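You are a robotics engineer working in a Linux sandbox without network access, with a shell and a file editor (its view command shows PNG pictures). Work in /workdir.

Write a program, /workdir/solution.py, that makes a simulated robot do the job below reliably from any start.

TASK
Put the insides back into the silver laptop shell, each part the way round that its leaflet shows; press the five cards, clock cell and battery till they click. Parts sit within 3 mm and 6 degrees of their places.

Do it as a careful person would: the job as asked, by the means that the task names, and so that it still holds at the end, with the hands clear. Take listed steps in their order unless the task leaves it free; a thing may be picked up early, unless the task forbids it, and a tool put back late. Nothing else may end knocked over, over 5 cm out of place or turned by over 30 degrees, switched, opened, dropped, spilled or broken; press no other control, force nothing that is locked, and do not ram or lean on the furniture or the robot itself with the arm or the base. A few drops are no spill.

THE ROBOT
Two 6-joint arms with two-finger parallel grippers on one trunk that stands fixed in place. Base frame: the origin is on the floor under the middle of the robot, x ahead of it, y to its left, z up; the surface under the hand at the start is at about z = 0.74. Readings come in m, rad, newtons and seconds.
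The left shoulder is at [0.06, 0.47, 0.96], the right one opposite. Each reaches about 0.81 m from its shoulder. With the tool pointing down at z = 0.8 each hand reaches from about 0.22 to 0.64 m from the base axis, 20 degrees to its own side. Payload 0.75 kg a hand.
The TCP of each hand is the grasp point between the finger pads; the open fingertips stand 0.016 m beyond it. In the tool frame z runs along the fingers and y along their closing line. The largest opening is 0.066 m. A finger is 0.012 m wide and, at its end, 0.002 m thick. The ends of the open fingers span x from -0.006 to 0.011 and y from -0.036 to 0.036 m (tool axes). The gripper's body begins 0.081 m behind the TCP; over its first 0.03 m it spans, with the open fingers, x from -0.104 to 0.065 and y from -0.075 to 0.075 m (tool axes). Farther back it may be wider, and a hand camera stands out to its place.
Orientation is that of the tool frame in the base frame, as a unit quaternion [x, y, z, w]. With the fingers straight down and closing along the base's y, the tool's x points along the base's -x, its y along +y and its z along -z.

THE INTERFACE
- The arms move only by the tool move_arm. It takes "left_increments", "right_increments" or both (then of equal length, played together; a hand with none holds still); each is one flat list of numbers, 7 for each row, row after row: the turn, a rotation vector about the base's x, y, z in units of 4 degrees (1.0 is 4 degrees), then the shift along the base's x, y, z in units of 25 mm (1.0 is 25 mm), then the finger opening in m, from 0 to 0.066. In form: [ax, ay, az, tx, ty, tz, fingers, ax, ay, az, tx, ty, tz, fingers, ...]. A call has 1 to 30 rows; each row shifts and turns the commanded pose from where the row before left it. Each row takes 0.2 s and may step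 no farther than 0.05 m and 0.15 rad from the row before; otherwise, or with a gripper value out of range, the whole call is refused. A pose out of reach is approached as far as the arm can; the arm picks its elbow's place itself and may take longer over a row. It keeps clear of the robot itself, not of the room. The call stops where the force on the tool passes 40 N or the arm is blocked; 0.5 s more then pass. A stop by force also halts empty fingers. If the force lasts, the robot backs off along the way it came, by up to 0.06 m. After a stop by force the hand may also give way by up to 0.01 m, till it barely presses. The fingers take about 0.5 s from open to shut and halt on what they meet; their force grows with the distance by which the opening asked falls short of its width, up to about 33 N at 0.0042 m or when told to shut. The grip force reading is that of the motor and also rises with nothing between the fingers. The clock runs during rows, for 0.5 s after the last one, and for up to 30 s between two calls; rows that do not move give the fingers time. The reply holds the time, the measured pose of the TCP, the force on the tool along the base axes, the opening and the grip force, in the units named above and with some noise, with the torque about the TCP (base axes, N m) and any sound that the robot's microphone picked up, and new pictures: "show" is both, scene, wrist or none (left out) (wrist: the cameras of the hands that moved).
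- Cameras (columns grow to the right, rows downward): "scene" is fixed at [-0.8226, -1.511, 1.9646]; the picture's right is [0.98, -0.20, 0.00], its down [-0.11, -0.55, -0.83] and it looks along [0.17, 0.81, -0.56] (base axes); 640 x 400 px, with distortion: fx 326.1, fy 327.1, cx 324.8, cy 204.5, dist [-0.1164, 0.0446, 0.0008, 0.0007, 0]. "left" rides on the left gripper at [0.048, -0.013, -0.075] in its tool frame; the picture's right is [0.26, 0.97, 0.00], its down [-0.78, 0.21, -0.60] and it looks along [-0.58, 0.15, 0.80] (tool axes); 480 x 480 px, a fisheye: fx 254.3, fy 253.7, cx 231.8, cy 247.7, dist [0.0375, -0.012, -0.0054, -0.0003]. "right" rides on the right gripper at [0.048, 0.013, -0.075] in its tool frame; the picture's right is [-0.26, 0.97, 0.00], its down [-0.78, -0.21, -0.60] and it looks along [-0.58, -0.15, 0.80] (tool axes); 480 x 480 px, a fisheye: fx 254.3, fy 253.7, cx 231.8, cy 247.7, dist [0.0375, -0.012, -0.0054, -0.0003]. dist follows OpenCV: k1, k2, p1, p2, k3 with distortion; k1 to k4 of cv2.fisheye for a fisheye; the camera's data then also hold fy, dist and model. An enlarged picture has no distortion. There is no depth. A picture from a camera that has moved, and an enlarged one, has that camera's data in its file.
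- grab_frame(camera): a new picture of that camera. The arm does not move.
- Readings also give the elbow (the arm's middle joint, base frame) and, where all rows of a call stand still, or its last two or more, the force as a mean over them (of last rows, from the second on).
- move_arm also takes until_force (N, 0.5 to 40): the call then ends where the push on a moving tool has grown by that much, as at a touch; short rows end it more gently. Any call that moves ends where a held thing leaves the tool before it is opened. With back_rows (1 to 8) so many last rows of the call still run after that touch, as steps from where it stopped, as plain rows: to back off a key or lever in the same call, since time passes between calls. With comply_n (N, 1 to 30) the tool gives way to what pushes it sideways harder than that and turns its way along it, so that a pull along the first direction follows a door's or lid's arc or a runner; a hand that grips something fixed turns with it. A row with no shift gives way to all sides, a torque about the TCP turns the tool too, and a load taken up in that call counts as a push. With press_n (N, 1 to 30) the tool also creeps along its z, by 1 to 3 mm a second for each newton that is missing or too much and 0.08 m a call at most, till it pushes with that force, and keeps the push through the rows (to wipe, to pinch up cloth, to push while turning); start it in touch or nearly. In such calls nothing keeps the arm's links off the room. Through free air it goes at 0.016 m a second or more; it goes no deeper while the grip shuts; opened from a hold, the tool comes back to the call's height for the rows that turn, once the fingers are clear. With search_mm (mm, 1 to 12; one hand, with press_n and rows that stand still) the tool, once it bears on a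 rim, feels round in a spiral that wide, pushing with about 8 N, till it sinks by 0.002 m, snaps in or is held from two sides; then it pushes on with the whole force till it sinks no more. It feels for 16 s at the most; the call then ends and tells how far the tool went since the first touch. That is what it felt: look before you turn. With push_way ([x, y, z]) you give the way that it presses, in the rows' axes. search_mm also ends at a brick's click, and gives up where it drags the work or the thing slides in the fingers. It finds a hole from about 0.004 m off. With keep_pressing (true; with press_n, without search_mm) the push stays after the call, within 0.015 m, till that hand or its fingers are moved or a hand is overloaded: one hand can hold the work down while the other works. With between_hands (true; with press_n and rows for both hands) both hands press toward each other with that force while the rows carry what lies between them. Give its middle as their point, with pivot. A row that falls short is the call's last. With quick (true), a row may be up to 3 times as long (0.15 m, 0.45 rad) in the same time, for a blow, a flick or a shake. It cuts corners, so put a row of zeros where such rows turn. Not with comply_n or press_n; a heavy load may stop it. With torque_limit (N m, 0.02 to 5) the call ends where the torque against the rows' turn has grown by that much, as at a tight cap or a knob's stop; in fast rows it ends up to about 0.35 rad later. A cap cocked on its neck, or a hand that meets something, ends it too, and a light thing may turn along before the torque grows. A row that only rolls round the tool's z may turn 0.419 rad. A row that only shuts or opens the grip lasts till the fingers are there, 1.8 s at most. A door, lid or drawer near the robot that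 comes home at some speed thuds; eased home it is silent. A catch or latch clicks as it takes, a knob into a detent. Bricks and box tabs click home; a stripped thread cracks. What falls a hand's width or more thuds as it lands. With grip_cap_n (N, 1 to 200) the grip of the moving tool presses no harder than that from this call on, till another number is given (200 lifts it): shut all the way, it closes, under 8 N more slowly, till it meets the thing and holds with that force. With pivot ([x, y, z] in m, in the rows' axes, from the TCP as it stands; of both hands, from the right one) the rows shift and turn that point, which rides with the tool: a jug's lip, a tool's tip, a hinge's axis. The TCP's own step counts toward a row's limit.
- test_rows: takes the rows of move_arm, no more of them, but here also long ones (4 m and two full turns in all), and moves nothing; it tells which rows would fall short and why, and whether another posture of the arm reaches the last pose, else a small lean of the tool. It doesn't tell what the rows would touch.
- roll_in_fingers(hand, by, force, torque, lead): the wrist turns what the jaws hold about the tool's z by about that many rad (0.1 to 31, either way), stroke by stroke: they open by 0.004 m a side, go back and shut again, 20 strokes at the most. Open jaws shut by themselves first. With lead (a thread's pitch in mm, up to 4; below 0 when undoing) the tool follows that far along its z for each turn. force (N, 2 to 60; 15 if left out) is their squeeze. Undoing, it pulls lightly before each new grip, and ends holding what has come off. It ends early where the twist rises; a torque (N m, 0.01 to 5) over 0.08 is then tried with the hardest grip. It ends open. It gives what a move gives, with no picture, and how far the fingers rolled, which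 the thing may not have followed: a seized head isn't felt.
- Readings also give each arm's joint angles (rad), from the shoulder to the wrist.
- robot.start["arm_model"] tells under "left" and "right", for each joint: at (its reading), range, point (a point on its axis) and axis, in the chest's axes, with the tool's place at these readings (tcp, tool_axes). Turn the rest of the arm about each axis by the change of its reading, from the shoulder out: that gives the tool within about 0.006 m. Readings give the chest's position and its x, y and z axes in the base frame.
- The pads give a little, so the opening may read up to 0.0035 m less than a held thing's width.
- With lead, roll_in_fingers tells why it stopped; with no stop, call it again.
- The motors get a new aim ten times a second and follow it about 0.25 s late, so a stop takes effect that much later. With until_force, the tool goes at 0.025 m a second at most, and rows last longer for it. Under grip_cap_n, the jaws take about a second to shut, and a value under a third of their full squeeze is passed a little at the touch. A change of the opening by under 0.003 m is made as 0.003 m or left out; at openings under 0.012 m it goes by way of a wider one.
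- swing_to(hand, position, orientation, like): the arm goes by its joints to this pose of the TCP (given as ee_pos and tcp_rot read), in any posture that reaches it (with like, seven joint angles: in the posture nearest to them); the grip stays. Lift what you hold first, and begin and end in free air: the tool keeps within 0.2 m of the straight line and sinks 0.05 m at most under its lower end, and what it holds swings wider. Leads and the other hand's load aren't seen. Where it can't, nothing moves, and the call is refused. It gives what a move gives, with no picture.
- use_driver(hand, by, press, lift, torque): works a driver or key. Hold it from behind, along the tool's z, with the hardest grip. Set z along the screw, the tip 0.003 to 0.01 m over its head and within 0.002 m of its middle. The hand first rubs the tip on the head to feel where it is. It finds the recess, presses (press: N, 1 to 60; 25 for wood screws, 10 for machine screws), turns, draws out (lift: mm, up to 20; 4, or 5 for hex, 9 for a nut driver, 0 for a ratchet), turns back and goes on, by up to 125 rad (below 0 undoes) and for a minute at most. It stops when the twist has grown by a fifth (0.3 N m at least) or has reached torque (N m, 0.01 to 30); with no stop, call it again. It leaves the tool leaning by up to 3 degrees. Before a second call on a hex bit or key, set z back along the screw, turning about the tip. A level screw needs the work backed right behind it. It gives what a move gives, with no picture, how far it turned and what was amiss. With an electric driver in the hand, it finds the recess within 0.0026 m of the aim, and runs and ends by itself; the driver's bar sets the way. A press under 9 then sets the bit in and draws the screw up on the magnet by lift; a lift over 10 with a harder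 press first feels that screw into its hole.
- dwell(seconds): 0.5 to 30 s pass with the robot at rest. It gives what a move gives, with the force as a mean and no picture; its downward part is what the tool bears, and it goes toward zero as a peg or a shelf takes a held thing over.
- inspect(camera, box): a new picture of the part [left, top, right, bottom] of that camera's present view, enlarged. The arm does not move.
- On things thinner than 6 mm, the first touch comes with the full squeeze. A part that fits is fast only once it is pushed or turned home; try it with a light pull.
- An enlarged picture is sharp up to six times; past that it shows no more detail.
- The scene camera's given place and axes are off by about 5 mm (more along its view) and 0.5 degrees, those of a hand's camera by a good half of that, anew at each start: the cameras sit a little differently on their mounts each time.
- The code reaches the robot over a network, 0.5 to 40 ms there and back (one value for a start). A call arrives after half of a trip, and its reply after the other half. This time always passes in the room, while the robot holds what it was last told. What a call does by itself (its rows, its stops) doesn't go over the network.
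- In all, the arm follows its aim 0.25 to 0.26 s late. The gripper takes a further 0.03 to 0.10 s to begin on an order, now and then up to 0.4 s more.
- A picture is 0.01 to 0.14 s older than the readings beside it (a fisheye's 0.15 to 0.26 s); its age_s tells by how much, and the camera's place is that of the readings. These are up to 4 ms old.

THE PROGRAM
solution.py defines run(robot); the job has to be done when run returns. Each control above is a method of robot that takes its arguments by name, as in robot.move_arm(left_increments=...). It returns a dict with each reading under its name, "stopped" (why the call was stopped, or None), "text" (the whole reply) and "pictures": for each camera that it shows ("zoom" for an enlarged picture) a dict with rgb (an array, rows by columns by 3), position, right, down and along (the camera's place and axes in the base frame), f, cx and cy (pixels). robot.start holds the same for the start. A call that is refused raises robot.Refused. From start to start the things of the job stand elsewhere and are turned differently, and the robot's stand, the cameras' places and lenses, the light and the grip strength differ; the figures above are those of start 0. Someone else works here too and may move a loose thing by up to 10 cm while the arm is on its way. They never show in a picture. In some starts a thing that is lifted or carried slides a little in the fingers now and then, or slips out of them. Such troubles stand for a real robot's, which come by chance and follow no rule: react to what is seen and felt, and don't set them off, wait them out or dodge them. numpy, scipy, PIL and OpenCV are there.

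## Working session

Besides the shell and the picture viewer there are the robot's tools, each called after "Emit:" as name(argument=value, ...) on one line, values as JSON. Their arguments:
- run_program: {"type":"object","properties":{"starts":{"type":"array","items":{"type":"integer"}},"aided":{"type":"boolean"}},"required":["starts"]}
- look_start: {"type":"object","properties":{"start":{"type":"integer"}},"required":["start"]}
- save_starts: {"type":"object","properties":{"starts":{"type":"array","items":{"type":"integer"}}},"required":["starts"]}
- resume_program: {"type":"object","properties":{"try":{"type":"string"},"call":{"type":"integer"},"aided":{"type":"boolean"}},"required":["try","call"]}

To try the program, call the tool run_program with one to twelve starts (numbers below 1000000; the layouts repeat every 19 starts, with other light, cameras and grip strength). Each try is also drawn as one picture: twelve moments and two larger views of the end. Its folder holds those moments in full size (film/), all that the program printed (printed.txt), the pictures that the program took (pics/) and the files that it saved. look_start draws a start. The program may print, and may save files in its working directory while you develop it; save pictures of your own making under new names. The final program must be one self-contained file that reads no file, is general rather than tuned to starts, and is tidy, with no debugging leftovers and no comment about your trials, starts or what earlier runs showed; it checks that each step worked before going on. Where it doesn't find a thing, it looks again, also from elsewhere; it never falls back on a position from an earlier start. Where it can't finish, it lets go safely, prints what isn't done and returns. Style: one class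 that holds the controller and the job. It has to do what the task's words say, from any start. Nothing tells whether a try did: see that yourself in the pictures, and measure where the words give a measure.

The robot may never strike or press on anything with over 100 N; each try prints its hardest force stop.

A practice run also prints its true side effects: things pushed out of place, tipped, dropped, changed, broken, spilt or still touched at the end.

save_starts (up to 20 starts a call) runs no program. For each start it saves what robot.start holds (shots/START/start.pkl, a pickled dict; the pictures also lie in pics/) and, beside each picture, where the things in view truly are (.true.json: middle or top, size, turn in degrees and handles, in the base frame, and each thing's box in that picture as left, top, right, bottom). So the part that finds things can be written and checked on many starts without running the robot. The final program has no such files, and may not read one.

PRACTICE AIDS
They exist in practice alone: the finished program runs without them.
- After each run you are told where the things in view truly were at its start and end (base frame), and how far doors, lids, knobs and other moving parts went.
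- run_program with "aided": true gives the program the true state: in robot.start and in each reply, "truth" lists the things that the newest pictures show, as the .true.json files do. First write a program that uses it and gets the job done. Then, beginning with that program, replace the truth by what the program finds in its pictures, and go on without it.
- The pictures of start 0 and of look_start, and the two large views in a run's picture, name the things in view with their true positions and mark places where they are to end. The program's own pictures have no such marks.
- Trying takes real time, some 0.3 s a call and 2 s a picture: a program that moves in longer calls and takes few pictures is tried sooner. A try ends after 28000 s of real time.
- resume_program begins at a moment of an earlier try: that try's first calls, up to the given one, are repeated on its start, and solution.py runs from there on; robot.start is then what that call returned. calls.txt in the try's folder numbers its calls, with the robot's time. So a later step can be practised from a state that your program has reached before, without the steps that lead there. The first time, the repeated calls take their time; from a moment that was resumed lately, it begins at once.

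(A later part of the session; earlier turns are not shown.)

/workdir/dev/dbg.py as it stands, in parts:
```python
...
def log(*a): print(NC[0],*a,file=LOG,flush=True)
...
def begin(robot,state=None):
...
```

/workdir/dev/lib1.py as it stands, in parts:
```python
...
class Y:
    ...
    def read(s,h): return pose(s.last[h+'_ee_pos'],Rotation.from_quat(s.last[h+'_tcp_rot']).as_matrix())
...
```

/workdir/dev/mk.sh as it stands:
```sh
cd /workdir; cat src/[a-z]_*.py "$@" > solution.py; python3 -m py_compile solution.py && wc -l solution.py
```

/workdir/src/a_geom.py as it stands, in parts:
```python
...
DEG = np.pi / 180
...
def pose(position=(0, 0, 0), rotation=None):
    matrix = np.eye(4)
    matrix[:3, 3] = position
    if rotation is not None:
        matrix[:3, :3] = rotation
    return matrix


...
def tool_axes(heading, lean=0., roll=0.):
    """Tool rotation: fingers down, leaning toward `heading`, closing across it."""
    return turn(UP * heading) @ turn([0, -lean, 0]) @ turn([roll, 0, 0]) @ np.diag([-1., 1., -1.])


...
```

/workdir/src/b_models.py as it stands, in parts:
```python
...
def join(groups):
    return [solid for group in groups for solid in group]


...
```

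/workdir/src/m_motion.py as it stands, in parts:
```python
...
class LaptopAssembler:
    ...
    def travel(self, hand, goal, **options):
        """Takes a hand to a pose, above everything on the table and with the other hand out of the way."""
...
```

View /tmp/a.png

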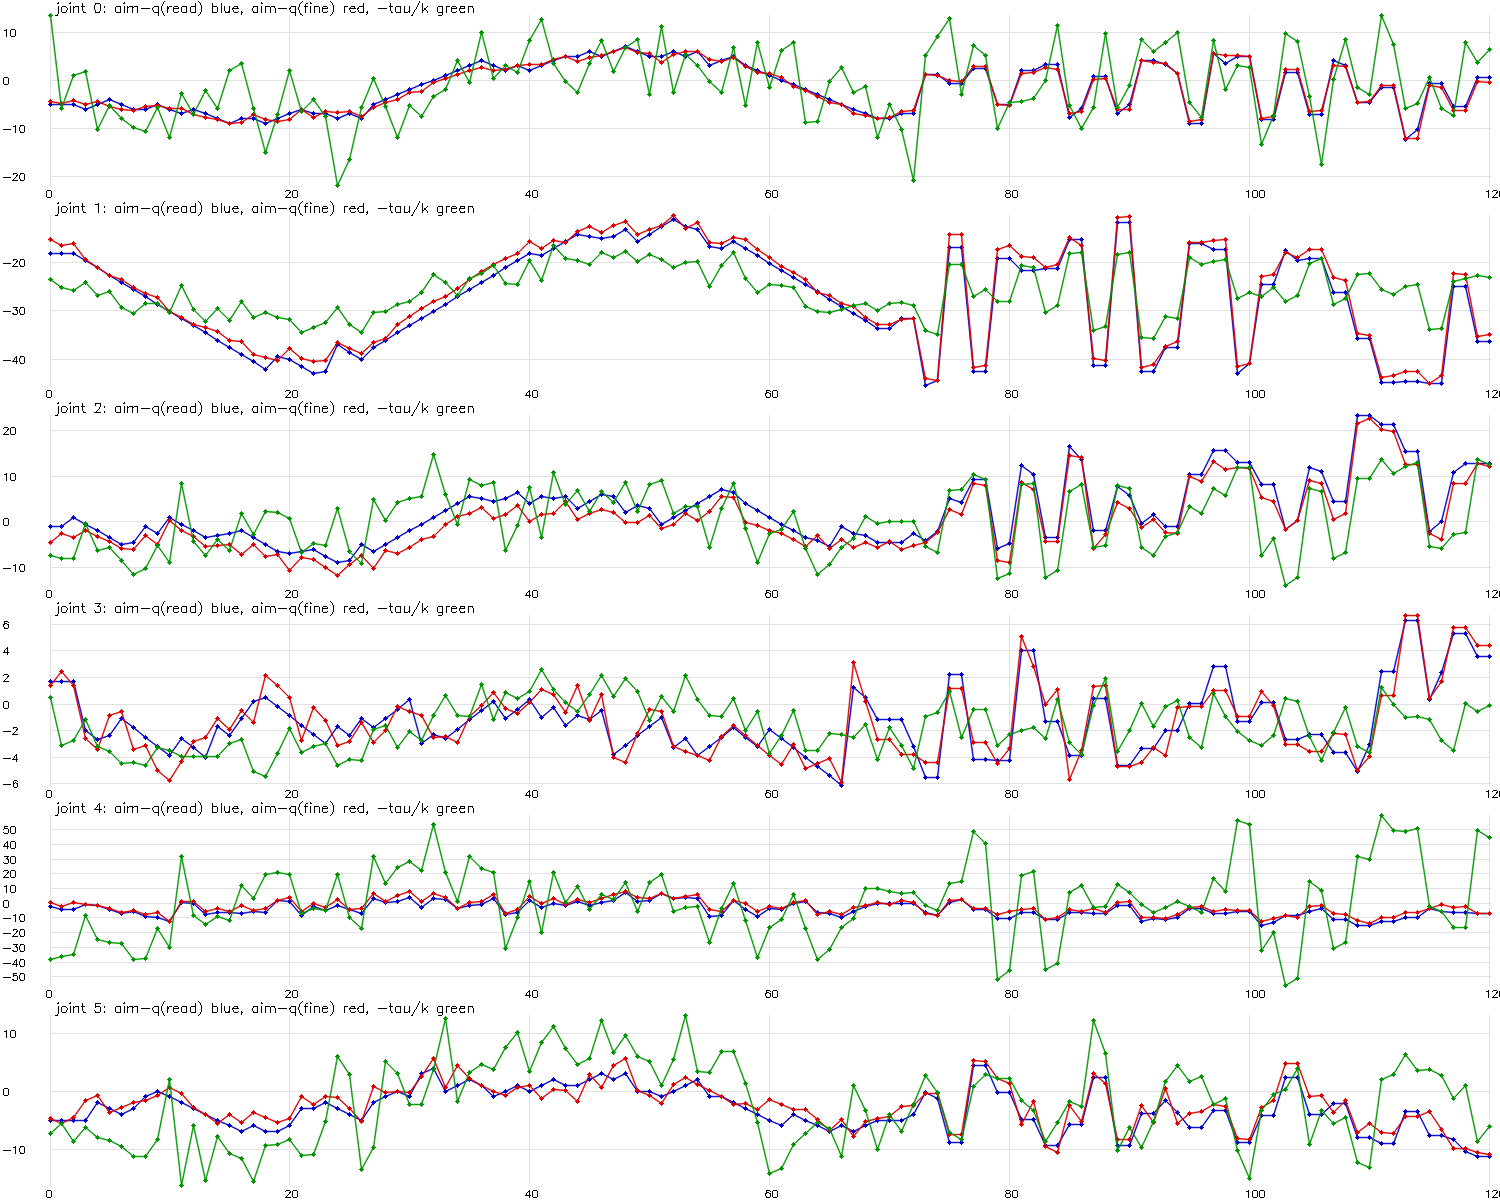

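```bash
cd /workdir && cat > dev/t23.py <<'E'
def run(robot):
    a=begin(robot,'038_start9/state0080.pkl');h='left';D=[]
    a.travel(h,pose((.45,.40,.80),tool_axes(0,.1)))
    def go(row,tag,n=1):
        r=a.reading=a.robot.move_arm(left_increments=[*(np.array(row[:3])*1e-3/(4*DEG)).tolist(),*(np.array(row[3:])/25).tolist(),.066]*n)
        log(tag,(np.array(r[h+'_joint angles'])*1e3)[[0,1,3,4,5,6]].astype(int),np.array(r[h+'_ee_pos'])*1e3,(np.array(r[h+'_tcp_rot'])*1e3).astype(int),r[h+'_ft_force'],r[h+'_wrist_torque'],'%.2f'%r['clock'])
    for k in range(3): go([0]*6,'still')
    for k in range(10): go([0,0,0,.02,0,0],'tiny')
    for k in range(22): go([0,1.5,0,0,0,0],'pitch')
    for k in range(22): go([0,0,0,0,0,-.8],'down')
    for k in range(22): go([0,0,0,.4,0,0],'out')
E
bash dev/mk.sh dev/dbg.py dev/t23.py
```

```text
1319 solution.py
```

Emit:
resume_program(try="038_start9", call=80)

```text
start 9: the program ran to its end; ended at 211 s after 80 calls; force stops 0; side effects: none; picture: runs/042_start9/film.png
truly, at the start (base frame, m): silver laptop shell middle [0.421, 0.04, 0.749], turned -89.0 degrees; blue main board middle [0.354, 0.369, 0.748], turned -95.0 degrees; black blower middle [0.329, 0.545, 0.745], turned -86.0 degrees; disk caddy middle [0.444, 0.527, 0.745], turned 101.0 degrees; slim disc drive middle [0.316, -0.251, 0.747], turned 165.0 degrees; card reader middle [0.396, -0.404, 0.744], turned -58.0 degrees; small port board middle [0.292, -0.381, 0.744], turned -64.0 degrees; yellow charging jack middle [0.268, -0.084, 0.747], turned -32.0 degrees; small speaker middle [0.712, 0.35, 0.746], turned 12.0 degrees; left lid hinge middle [0.695, 0.496, 0.766], turned 149.0 degrees; small speaker middle [0.605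, -0.086, 0.746], turned -115.0 degrees; right lid hinge middle [0.694, 0.422, 0.766], turned 77.0 degrees; copper heat pipe middle [0.586, 0.324, 0.751], turned -59.0 degrees; dual core chip middle [0.657, -0.421, 0.755], turned -6.0 degrees; long battery block middle [0.628, 0.073, 0.749], turned -88.0 degrees; memory card middle [0.677, -0.226, 0.754], turned -96.0 degrees
truly, at the end (base frame, m): silver laptop shell middle [0.421, 0.04, 0.749], turned -89.0 degrees; blue main board middle [0.354, 0.369, 0.748], turned -95.0 degrees; black blower middle [0.329, 0.545, 0.745], turned -86.0 degrees; disk caddy middle [0.444, 0.527, 0.745], turned 101.0 degrees; slim disc drive middle [0.316, -0.251, 0.747], turned 165.0 degrees; card reader middle [0.396, -0.404, 0.744], turned -58.0 degrees; yellow charging jack middle [0.268, -0.084, 0.747], turned -32.0 degrees; small speaker middle [0.712, 0.35, 0.746], turned 12.0 degrees; left lid hinge middle [0.695, 0.496, 0.766], turned 149.0 degrees; right lid hinge middle [0.694, 0.422, 0.766], turned 77.0 degrees; copper heat pipe middle [0.586, 0.324, 0.751], turned -59.0 degrees; dual core chip middle [0.657, -0.421, 0.755], turned -6.0 degrees; long battery block middle [0.628, 0.073, 0.749], turned -88.0 degrees; memory card middle [0.677, -0.226, 0.754], turned -96.0 degrees; memory card middle [0.67, -0.291, 0.754], turned 84.0 degrees; storage card middle [0.668, -0.354, 0.754], turned -96.0 degrees
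```

```bash
cd /workdir && cat $(ls -d runs/* | tail -1)/log.txt | cut -c1-330
```

```text
82 still [ 175  356 1960  -12  770  267] [446.3 403.5 817.5] [-42 999  -1  28] [1.2, 0.4, 3.0] [-0.09, 0.11, 0.13] 155.20
83 still [ 175  356 1960  -12  770  267] [446.1 403.5 817.4] [-42 999  -1  28] [1.9, -0.9, 3.5] [-0.09, 0.07, 0.17] 156.00
84 still [ 175  356 1962  -12  770  267] [446.  403.5 817.3] [-42 999  -1  28] [1.6, 0.2, 2.9] [-0.05, 0.15, 0.11] 156.70
85 tiny [ 175  356 1962  -12  770  267] [445.6 403.6 817. ] [-42 999  -1  28] [1.0, -0.3, 3.6] [-0.06, 0.11, 0.15] 157.40
86 tiny [ 175  358 1962  -12  770  267] [445.5 403.6 816.9] [-42 999  -2  27] [0.5, 0.1, 3.1] [-0.02, 0.11, 0.1] 158.10
87 tiny [ 175  358 1962  -12  770  265] [445.4 403.6 816.8] [-42 999  -2  27] [0.7, 0.0, 2.2] [-0.04, 0.1, 0.11] 158.80
88 tiny [ 175  358 1962  -12  770  265] [445.3 403.6 816.7] [-42 999  -2  27] [0.6, -0.1, 2.2] [-0.02, 0.09, 0.11] 159.50
89 tiny [ 175  358 1962  -12  770  265] [445.1 403.6 816.6] [-42 999  -2  27] [1.2, 0.4, 3.2] [-0.02, 0.09, 0.14] 160.20
90 tiny [ 175  358 1963  -12  770  265] [445.2 403.5 816.7] [-41 999  -2  27] [1.4, 0.3, 2.5] [-0.03, 0.11, 0.12] 160.90
91 tiny [ 175  358 1963  -12  770  265] [445.1 403.5 816.6] [-41 999  -2  27] [1.4, -0.4, 2.7] [-0.01, 0.07, 0.16] 161.70
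92 tiny [ 175  358 1963  -12  770  265] [445.  403.5 816.5] [-41 999  -2  26] [0.0, 0.1, 2.8] [-0.01, 0.06, 0.12] 162.40
93 tiny [ 175  358 1963  -12  770  265] [444.9 403.5 816.4] [-41 999  -2  26] [2.2, 0.2, 2.6] [-0.04, 0.11, 0.1] 163.10
94 tiny [ 175  358 1963  -12  770  265] [444.8 403.5 816.3] [-41 999  -1  26] [1.6, 0.1, 1.8] [-0.03, 0.06, 0.13] 163.80
95 pitch [ 176  358 1963  -12  768  265] [444.8 403.4 816.2] [-41 999  -2  26] [0.1, -0.4, 3.1] [-0.06, 0.09, 0.09] 164.50
96 pitch [ 176  358 1963  -12  768  265] [444.8 403.5 815.7] [-41 999  -1  26] [-0.5, 0.8, 3.0] [-0.03, 0.1, 0.11] 165.20
97 pitch [ 176  360 1963  -14  770  264] [444.2 403.7 815.3] [-39 999  -1  26] [-1.9, 0.7, 2.7] [0.01, -0.08, 0.08] 165.90
98 pitch [ 176  360 1963  -14  770  264] [444.1 403.7 815.2] [-39 999  -1  26] [-3.0, 1.1, 2.6] [0.03, -0.08, 0.05] 166.60
99 pitch [ 176  361 1963  -14  775  264] [443.  404.  814.3] [-39 999   0  22] [-4.2, 1.0, 2.4] [-0.04, -0.05, -0.06] 167.30
100 pitch [ 176  361 1963  -14  773  264] [443.1 403.9 814.3] [-39 999   0  22] [-0.5, 1.7, 2.6] [0.02, 0.13, -0.05] 168.10
101 pitch [ 176  363 1963  -14  778  264] [442.  404.  813.6] [-39 999   1  18] [-5.5, 1.4, 1.5] [0.02, -0.07, -0.04] 168.80
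102 pitch [ 176  363 1963  -14  778  264] [442.1 404.  813.5] [-39 999   1  18] [-3.8, 2.2, 2.2] [0.01, -0.1, -0.04] 169.50
103 pitch [ 176  363 1963  -14  778  264] [442.1 404.  813.5] [-39 999   1  18] [-3.9, 1.5, 1.7] [-0.03, -0.08, -0.07] 170.20
104 pitch [ 176  363 1963  -14  778  264] [442.1 403.9 813.5] [-39 999   1  18] [-2.8, 1.0, 1.5] [0.02, -0.05, -0.07] 170.90
105 pitch [ 176  367 1962   -3  789  255] [439.5 402.9 812.7] [-39 999  -1  11] [-9.1, 0.3, 1.1] [0.05, -0.06, 0.01] 171.60
106 pitch [ 176  368 1960   -2  791  255] [439.8 402.7 812.7] [-38 999  -1  11] [-6.4, 0.5, 1.4] [0.03, -0.07, 0.03] 172.30
107 pitch [ 176  368 1960   -2  791  255] [440.  402.7 812.7] [-38 999  -1  11] [-5.5, 0.8, 1.3] [0.02, -0.05, 0.0] 173.10
108 pitch [ 176  368 1960   -2  791  255] [440.2 402.6 812.7] [-38 999  -1  11] [-5.5, 0.6, 0.9] [0.05, 0.0, -0.01] 173.80
109 pitch [ 176  368 1958   -2  796  255] [439.8 402.7 812.8] [-38 999  -1  10] [-8.1, -0.4, 1.6] [0.01, -0.13, 0.05] 174.50
110 pitch [ 176  368 1958   -2  796  255] [439.9 402.7 812.9] [-38 999  -1  10] [-6.8, -0.5, 0.9] [0.03, -0.06, 0.08] 175.20
111 pitch [ 176  370 1957   -2  801  255] [439.7 403.  812.9] [-38 999  -1   8] [-8.5, 0.7, 2.5] [0.01, -0.08, 0.04] 175.90
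112 pitch [ 176  370 1955   -2  801  255] [439.9 402.9 812.9] [-38 999  -1   8] [-7.4, 0.8, 1.3] [-0.01, -0.08, 0.06] 176.60
113 pitch [ 176  370 1953   -2  805  255] [439.7 403.  813.1] [-38 999  -1   7] [-8.3, 1.4, 0.9] [0.03, -0.08, 0.0] 177.30
114 pitch [ 176  370 1953   -2  806  255] [439.8 403.  813.2] [-38 999  -1   7] [-7.8, -0.3, 0.0] [-0.01, -0.09, 0.06] 178.00
115 pitch [ 176  370 1953   -2  806  255] [439.9 403.  813.2] [-38 999  -1   7] [-6.6, 0.3, 1.0] [0.02, -0.06, 0.01] 178.80
116 pitch [ 176  372 1951   -2  810  255] [439.8 403.  813.3] [-38 999  -1   5] [-7.7, 0.9, 1.9] [0.05, -0.09, 0.04] 179.50
117 down [ 176  374 1950   -2  810  255] [439.8 403.  812.9] [-38 999   0   5] [-7.6, 1.1, 3.3] [0.06, 0.1, 0.01] 180.20
118 down [ 176  375 1950   -2  808  255] [440.  402.9 812.4] [-38 999   0   5] [-6.0, 1.4, 2.0] [0.06, 0.07, 0.04] 180.90
119 down [ 176  379 1950   -2  805  255] [440.6 402.9 811.2] [-38 999  -1   5] [-6.7, 0.1, 1.7] [0.01, 0.12, 0.03] 181.60
120 down [ 176  380 1950   -2  803  253] [440.6 402.8 810.2] [-39 999   0   5] [-6.4, 1.0, 2.3] [0.02, 0.09, 0.05] 182.30
121 down [ 176  384 1948   -2  799  253] [440.7 402.9 809.1] [-39 999  -1   5] [-5.9, 1.0, 2.8] [0.05, 0.09, 0.02] 183.00
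122 down [ 176  384 1948   -2  799  253] [440.8 402.9 809.1] [-39 999  -1   5] [-5.7, 0.4, 2.2] [0.02, 0.11, 0.04] 183.70
123 down [ 176  384 1948   -2  796  253] [441.7 402.8 809.1] [-39 999  -1   7] [-3.3, -0.1, 2.2] [0.0, 0.06, 0.11] 184.40
124 down [ 175  389 1948   -2  792  253] [441.7 402.6 807. ] [-39 999  -1   6] [-5.7, 0.2, 3.5] [0.03, 0.11, 0.0] 185.20
125 down [ 175  389 1948   -2  789  253] [442.4 402.8 806.9] [-39 999   0   8] [-1.6, -0.2, 1.9] [0.04, 0.1, 0.01] 185.90
126 down [ 175  391 1948   -2  789  253] [442.4 402.8 806.8] [-39 999   0   8] [-5.1, 1.5, 2.3] [0.04, 0.03, 0.01] 186.60
127 down [ 175  391 1948   -2  785  253] [442.9 402.2 806.8] [-39 999  -1  10] [-2.5, -0.2, 3.7] [0.03, 0.08, 0.0] 187.30
128 down [ 175  393 1948   -2  785  253] [442.7 402.4 805.9] [-39 999  -1   9] [-3.5, 0.5, 2.5] [0.03, 0.1, 0.01] 188.00
129 down [ 175  396 1948   -2  782  253] [443.1 402.5 804.8] [-39 999  -1   9] [-1.4, 0.0, 3.9] [0.03, 0.09, 0.04] 188.70
130 down [ 175  398 1948   -2  780  253] [443.1 402.4 803.9] [-39 999  -1   9] [-2.8, 0.7, 2.7] [0.02, 0.08, -0.01] 189.40
131 down [ 175  400 1948   -2  777  253] [443.1 402.4 802.9] [-39 999  -1   9] [-3.2, 1.1, 3.1] [0.03, 0.03, 0.05] 190.10
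132 down [ 175  400 1948   -2  773  253] [443.7 402.3 802.9] [-39 999  -1  10] [1.0, -0.1, 3.4] [0.01, 0.05, 0.01] 190.80
133 down [ 175  403 1948   -2  771  253] [443.5 402.4 801.5] [-39 999  -1  10] [-0.5, 0.5, 2.7] [0.06, 0.09, 0.04] 191.60
134 down [ 175  403 1948   -2  771  253] [443.4 402.4 801.4] [-39 999  -1  10] [-0.3, 0.5, 2.8] [0.04, 0.09, 0.02] 192.30
135 down [ 176  408 1948   -2  770  253] [443.1 402.5 800. ] [-39 999   0   8] [-2.9, 0.6, 2.1] [0.03, 0.07, 0.01] 193.00
136 down [ 176  408 1948   -2  770  253] [443.1 402.5 799.9] [-39 999   0   8] [-1.1, 0.6, 2.4] [0.0, 0.05, -0.01] 193.70
137 down [ 176  408 1948   -2  768  253] [443.5 402.4 799.6] [-39 999  -1   9] [-1.1, 0.9, 3.3] [0.03, 0.09, -0.02] 194.40
138 down [ 176  414 1948   -2  764  253] [443.4 402.4 798.1] [-39 999  -1   9] [-2.9, 0.8, 2.7] [0.04, 0.08, -0.02] 195.10
139 out [ 176  414 1948   -2  764  253] [443.4 402.4 798.1] [-39 999  -1   9] [-2.6, -0.4, 2.9] [0.05, 0.1, -0.02] 195.80
140 out [ 176  414 1948   -2  764  253] [443.4 402.4 798. ] [-39 999  -1   9] [-1.8, 1.2, 2.4] [0.04, 0.06, 0.0] 196.60
141 out [ 176  414 1948   -2  764  253] [443.3 402.4 797.7] [-39 999   0   8] [-4.8, 1.1, 2.5] [-0.03, -0.09, 0.01] 197.30
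142 out [ 176  414 1948   -2  764  253] [443.4 402.4 797.7] [-39 999   0   8] [-4.7, 0.4, 2.0] [0.0, -0.08, -0.03] 198.00
143 out [ 176  417 1948   -2  764  253] [442.8 402.4 796.5] [-38 999  -1   6] [-6.1, 0.9, 2.4] [0.01, -0.08, 0.06] 198.70
144 out [ 176  417 1948   -2  764  253] [443.  402.4 796.5] [-38 999  -1   6] [-6.3, 0.9, 1.3] [0.01, -0.07, 0.04] 199.40
145 out [ 175  417 1946   -2  764  253] [443.1 402.4 796.5] [-38 999  -1   6] [-6.1, 0.6, 1.8] [0.02, -0.07, 0.06] 200.10
146 out [ 175  419 1946   -2  766  253] [442.8 402.5 796.1] [-39 999  -1   5] [-7.7, 1.4, 1.8] [0.0, -0.08, 0.04] 200.80
147 out [ 175  422 1944   -2  766  253] [443.4 402.4 795.4] [-39 999  -1   5] [-8.6, 1.1, 2.3] [-0.01, -0.11, 0.04] 201.50
148 out [ 175  422 1944   -2  766  253] [443.5 402.4 795.4] [-39 999  -1   5] [-7.9, 0.4, 2.0] [0.0, -0.11, 0.05] 202.20
149 out [ 175  422 1941   -2  770  253] [444.1 402.1 795.9] [-39 999  -1   5] [-8.2, 1.3, 1.5] [-0.02, -0.08, 0.04] 202.90
150 out [ 175  426 1939   -2  770  253] [444.1 402.2 795.1] [-38 999   0   4] [-7.9, 0.2, 0.8] [0.02, -0.05, 0.08] 203.70
151 out [ 175  426 1939   -2  770  253] [444.5 402.1 795.3] [-38 999  -1   4] [-7.8, 1.1, 1.2] [0.0, -0.1, 0.06] 204.40
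152 out [ 175  426 1937   -2  770  251] [444.7 402.  795.6] [-38 999  -1   5] [-8.8, 0.7, 1.6] [-0.01, -0.08, 0.05] 205.10
153 out [ 175  426 1936   -2  771  251] [445.1 402.  795.7] [-38 999  -1   5] [-8.8, 1.6, 3.2] [0.0, -0.11, 0.01] 205.80
154 out [ 175  431 1930   -2  771  251] [446.6 402.  794.8] [-38 999  -1   4] [-8.3, 0.7, 1.3] [0.03, -0.09, 0.09] 206.50
155 out [ 175  431 1929   -2  773  251] [446.7 402.  794.8] [-38 999  -1   4] [-8.0, 1.3, 1.8] [0.03, -0.1, 0.09] 207.20
156 out [ 175  433 1927   -2  773  251] [447.1 401.8 794.9] [-38 999  -1   5] [-8.4, 1.4, 1.7] [-0.01, -0.1, 0.11] 207.90
157 out [ 175  433 1925   -2  777  251] [447.5 401.8 795.2] [-38 999   0   4] [-6.8, -0.1, 1.5] [-0.01, -0.09, 0.08] 208.70
158 out [ 175  433 1923   -2  777  251] [447.8 401.9 795.5] [-38 999   0   4] [-8.5, 0.6, 1.9] [0.03, 0.01, 0.03] 209.40
159 out [ 175  433 1923   -2  777  251] [447.9 401.9 795.6] [-38 999  -1   4] [-7.7, 0.2, 1.8] [-0.02, 0.03, 0.08] 210.10
160 out [ 175  433 1923   -2  777  251] [448.1 401.9 795.6] [-38 999  -1   5] [-7.8, -0.3, 1.8] [-0.01, 0.02, 0.07] 210.80
```

```bash
cd /workdir && for r in 038_start3 038_start9; do python3 - $r <<'E'
import sys,re
L=open('runs/%s/log.txt'%sys.argv[1]).read().split('\n')
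part=None;ins=False;out=''
for l in L:
    if 'STATE' in l: part=l.split()[2]
    if '> insert' in l: ins=True;out='%s %s:'%(l.split()[0],part);hops=0
    elif ins and ' lower ' in l: out+=' [%d hops]'%hops+re.sub(r' +',' ',l.split('lower')[1])[:70];hops=0
    elif ins and ' hop ' in l: hops+=1
    elif ins and ('  inspect' in l or 'SETBACK' in l): print(out[:300],'|hops',hops,'=>',' '.join(l.split()[3:]));ins=False
E
done
```

```text
92 blower: [0 hops] h 1.0 lag 2.1 miss [ 0.4 -0.6 -1. 0.9] F [-2.8 3.5 3.5] |hops 0 => True [-0.6 -0.3 0.1 | -0.2 0.4 -0.1]
163 jack: [0 hops] h 2.6 lag 2.2 miss [ 0.5 0.7 -2.6 2.9] F [-3.1 -6. 5.4] [15 hops] h -0.8 lag 2.4 miss [-0.3 0.1 0.8 -5.4] F [-0.1 -1.5 7.9] |hops 0 => True [-0.2 0.0 1.0 | 0.6 -0.6 0.6]
215 board: [0 hops] h 9.0 lag 2.5 miss [-0.6 2. -9. -1.4] F [-2.4 2. 0.6] [3 hops] h 6.8 lag 2.4 miss [-0. 0.9 -6.8 -1.7] F [-1.5 2.3 2. ] |hops 0 => True [-0.7 0.0 0.8 | -0.1 -0.6 0.0]
247 chip: [0 hops] h 3.5 lag 2.2 miss [-0.7 -0.4 -3.5 0.2] F [ -9.9 -12.7 5.6] [2 hops] h 4.1 lag 2.2 miss [-1. -0.3 -4.1 -1.5] F [-3.5 -4.5 3. ] |hops 0 => False [0.1 -0.3 0.6 | -0.1 0.6 -0.0]
296 chip: [0 hops] h 0.0 lag 2.0 miss [ 0.2 -0.2 -0. -1.8] F [-5.5 6.5 5.4] |hops 0 => True [-0.2 -0.0 0.5 | -0.1 0.7 0.2]
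322 pipe: [0 hops] h -1.3 lag 2.4 miss [-0.4 -0.2 1.3 -0.6] F [-3.1 4.1 6.5] |hops 0 => True [0.9 0.4 -1.8 | -1.3 -0.3 -0.6]
372 memory: [0 hops] h 1.1 lag 1.9 miss [ 0.9 0.1 -1.1 -0.6] F [-4.6 -7.6 2.6] |hops 0 => False [-0.0 -0.3 1.4 | 0.6 0.6 -0.1]
436 memory: [0 hops] h 0.5 lag 2.1 miss [ 0.6 0.4 -0.5 -2.4] F [-3.4 -8.9 6.8] |hops 0 => True [0.3 -0.0 1.0 | 0.2 0.3 0.2]
496 modem: [0 hops] h 6.5 lag 2.3 miss [-0.5 -1.9 -6.5 3. ] F [-2.2 -4.3 2.6] [37 hops] h 58.7 lag 2.2 miss [ -0.2 -0.1 -58.7 -1.8] F [ -5.7 -10.8 2.1] |hops 0 => False [3.3 -0.4 58.4 | 0.5 -0.4 0.6]
563 modem: [0 hops] h 1.2 lag 2.0 miss [-0.6 1.1 -1.2 3.4] F [ 1.4 -1.7 4.8] |hops 0 => False [0.1 0.3 2.0 | -0.3 0.4 -0.5]
590 modem: [0 hops] h 1.3 lag 2.0 miss [ 0. 0. -1.3 -2.7] F [-1.2 0.9 5.7] |hops 0 => False [0.1 -0.1 2.3 | 0.1 0.5 0.4]
618 radio: [0 hops] h 4.0 lag 2.1 miss [-0.4 -0.7 -4. 0.1] F [-3.9 -4.6 2.9] [31 hops] h 58.0 lag 3.2 miss [ -0.9 -0.3 -58. -0. ] F [-1.1 0. 1.2] |hops 0 => False [0.4 0.3 57.5 | -0.2 0.3 -0.2]
681 radio: [0 hops] h 0.7 lag 2.5 miss [-0.4 0.9 -0.7 5.3] F [ 0.3 -1.9 6.4] |hops 0 => False [-0.1 -0.4 1.2 | -0.3 1.2 0.2]
711 radio: [0 hops] h 2.0 lag 2.2 miss [-0.5 0.9 -2. -3.3] F [ 1.1 -0.5 3.6] [5 hops] h 1.2 lag 2.6 miss [-0.9 0.7 -1.2 2.1] F [-2. 3.7 6.3] |hops 0 => False [-0.2 -0.3 0.5 | 0.3 1.8 0.4]
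746 storage: [0 hops] h 6.4 lag 2.1 miss [-0.9 -0.3 -6.4 2.4] F [-1.2 -1.4 2.5] [11 hops] h 21.0 lag 1.9 miss [ -1.7 -1.6 -21. 1.8] F [0.3 0.7 1.7] |hops 0 => False [-0.0 -1.7 13.1 | 0.6 0.4 -2.5]
786 storage: [0 hops] h 0.3 lag 2.3 miss [-0.3 0.3 -0.3 0.7] F [-5. 8.5 5.9] |hops 0 => False [-0.2 0.0 2.4 | 0.4 0.1 0.1]
813 storage: [0 hops] h 2.3 lag 2.2 miss [-1.4 0.2 -2.3 -1.9] F [-1.2 0. 3.7] [3 hops] h 1.8 lag 2.2 miss [-0.2 -0.3 -1.8 2.9] F [-2.8 2.3 4.5] |hops 0 => False [0.0 -0.2 2.4 | 0.3 0.7 0.6]
842 port: [0 hops] h -0.2 lag 2.1 miss [-0.4 -0.6 0.2 -1.1] F [-3.1 -3.9 2.9] |hops 0 => True [-0.4 -0.4 -0.2 | 0.6 0.5 0.0]
875 reader: [0 hops] h 2.2 lag 2.0 miss [-0. -0. -2.2 -0.9] F [ 1.5 -0.1 3.3] [2 hops] h -0.4 lag 2.3 miss [ 0.2 0.6 0.4 -2.8] F [-1.2 -6.2 10.1] |hops 0 => True [-0.1 -0.3 -0.8 | 0.1 0.5 -0.0]
930 speaker: [0 hops] h 5.0 lag 3.1 miss [-0.8 0.9 -5. 0.6] F [-6.5 7.2 5.6] [4 hops] h 5.5 lag 2.2 miss [-0.9 1.1 -5.5 0.8] F [-0.6 1.7 2.6] [13 hops] h 5.0 lag 2.2 miss [ 0.3 0.3 -5. 4.4] F [-0.6 2.6 3.6] |hops 0 => False [-0.0 -0.4 2.2 | -2.3 1.2 180.0]
1026 speaker: [0 hops] h -0.3 lag 3.0 miss [-0.2 -0.5 0.3 -1.6] F [-1.1 -2.5 6.8] |hops 0 => True [0.1 -0.1 0.5 | -0.6 0.3 -179.9]
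1135 hinge: [0 hops] h 2.8 lag 2.2 miss [-0.1 0.3 -2.8 -0.3] F [ 2. -0.8 6.2] |hops 39 => True [0.1 1.2 0.3 | -0.4 1.2 2.2]
1223 hinge: [0 hops] h 1.1 lag 2.1 miss [ 0.2 0.7 -1.1 1.5] F [-4.3 -2.5 7.4] |hops 0 => False [0.6 -5.2 0.6 | -6.6 0.9 0.2]
1255 hinge: [0 hops] h 11.6 lag 3.1 miss [ -1.3 -0.4 -11.6 0.2] F [1.6 0.9 6.8] [1 hops] h 4.2 lag 2.1 miss [ 0.3 0.4 -4.2 -4.3] F [-5.1 -4.8 6.3] |hops 0 => True [0.6 -0.3 -0.1 | 0.0 0.6 0.2]
92 blower: [0 hops] h 15.5 lag 2.2 miss [ -1.6 0.9 -15.5 -3.6] F [-2.2 0.6 2.4] |hops 39 => False [0.4 1.6 117.2 | -0.5 -0.0 0.3]
258 jack: [0 hops] h 3.1 lag 2.6 miss [-0.2 0.1 -3.1 -1. ] F [-3.3 -4.1 8. ] [10 hops] h -0.0 lag 2.4 miss [-0.1 0.3 0. -3. ] F [-2.5 -2.8 5.8] |hops 0 => True [-0.3 0.3 0.9 | 0.0 0.3 -0.1]
301 board: [0 hops] h 7.5 lag 2.7 miss [-2.4 1.3 -7.5 -2. ] F [-1.7 0.6 1.1] [13 hops] h 19.0 lag 1.9 miss [ -1. 1. -19. -2.2] F [-1.2 1.9 1.4] |hops 0 => False [-0.1 -0.6 7.2 | -1.1 -5.3 -0.0]
343 board: [0 hops] h 7.1 lag 2.8 miss [-1.4 2.1 -7.1 4.8] F [-0.5 1.7 2.3] |hops 39 => False [-1.8 0.2 96.0 | 0.2 0.4 0.1]
414 board: [0 hops] h -0.3 lag 1.9 miss [-0.6 0.1 0.3 0.8] F [-6.2 4.2 7.1] |hops 0 => True [-0.1 -0.4 -0.1 | -0.0 -0.4 0.1]
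493 pipe: [0 hops] h 8.4 lag 2.6 miss [-1.8 0.6 -8.4 -6.1] F [-8.2 3.7 2.9] [39 hops] h 62.4 lag 2.2 miss [ -0.5 0.8 -62.4 -1.5] F [ 1.6 -2.1 4.4] |hops 0 => False [2.2 0.8 62.2 | -0.6 -0.2 0.2]
658 memory: [0 hops] h 0.9 lag 2.4 miss [-1.1 -0.4 -0.9 -1.5] F [ -9. -13.2 4.3] |hops 0 => False [-0.0 -0.1 1.3 | 0.6 0.2 0.3]
687 memory: [0 hops] h 1.5 lag 2.6 miss [-0.6 0. -1.5 -2.2] F [-0.5 -0.9 5.4] |hops 0 => True [-0.4 -0.0 1.2 | 0.3 0.4 -0.1]
```

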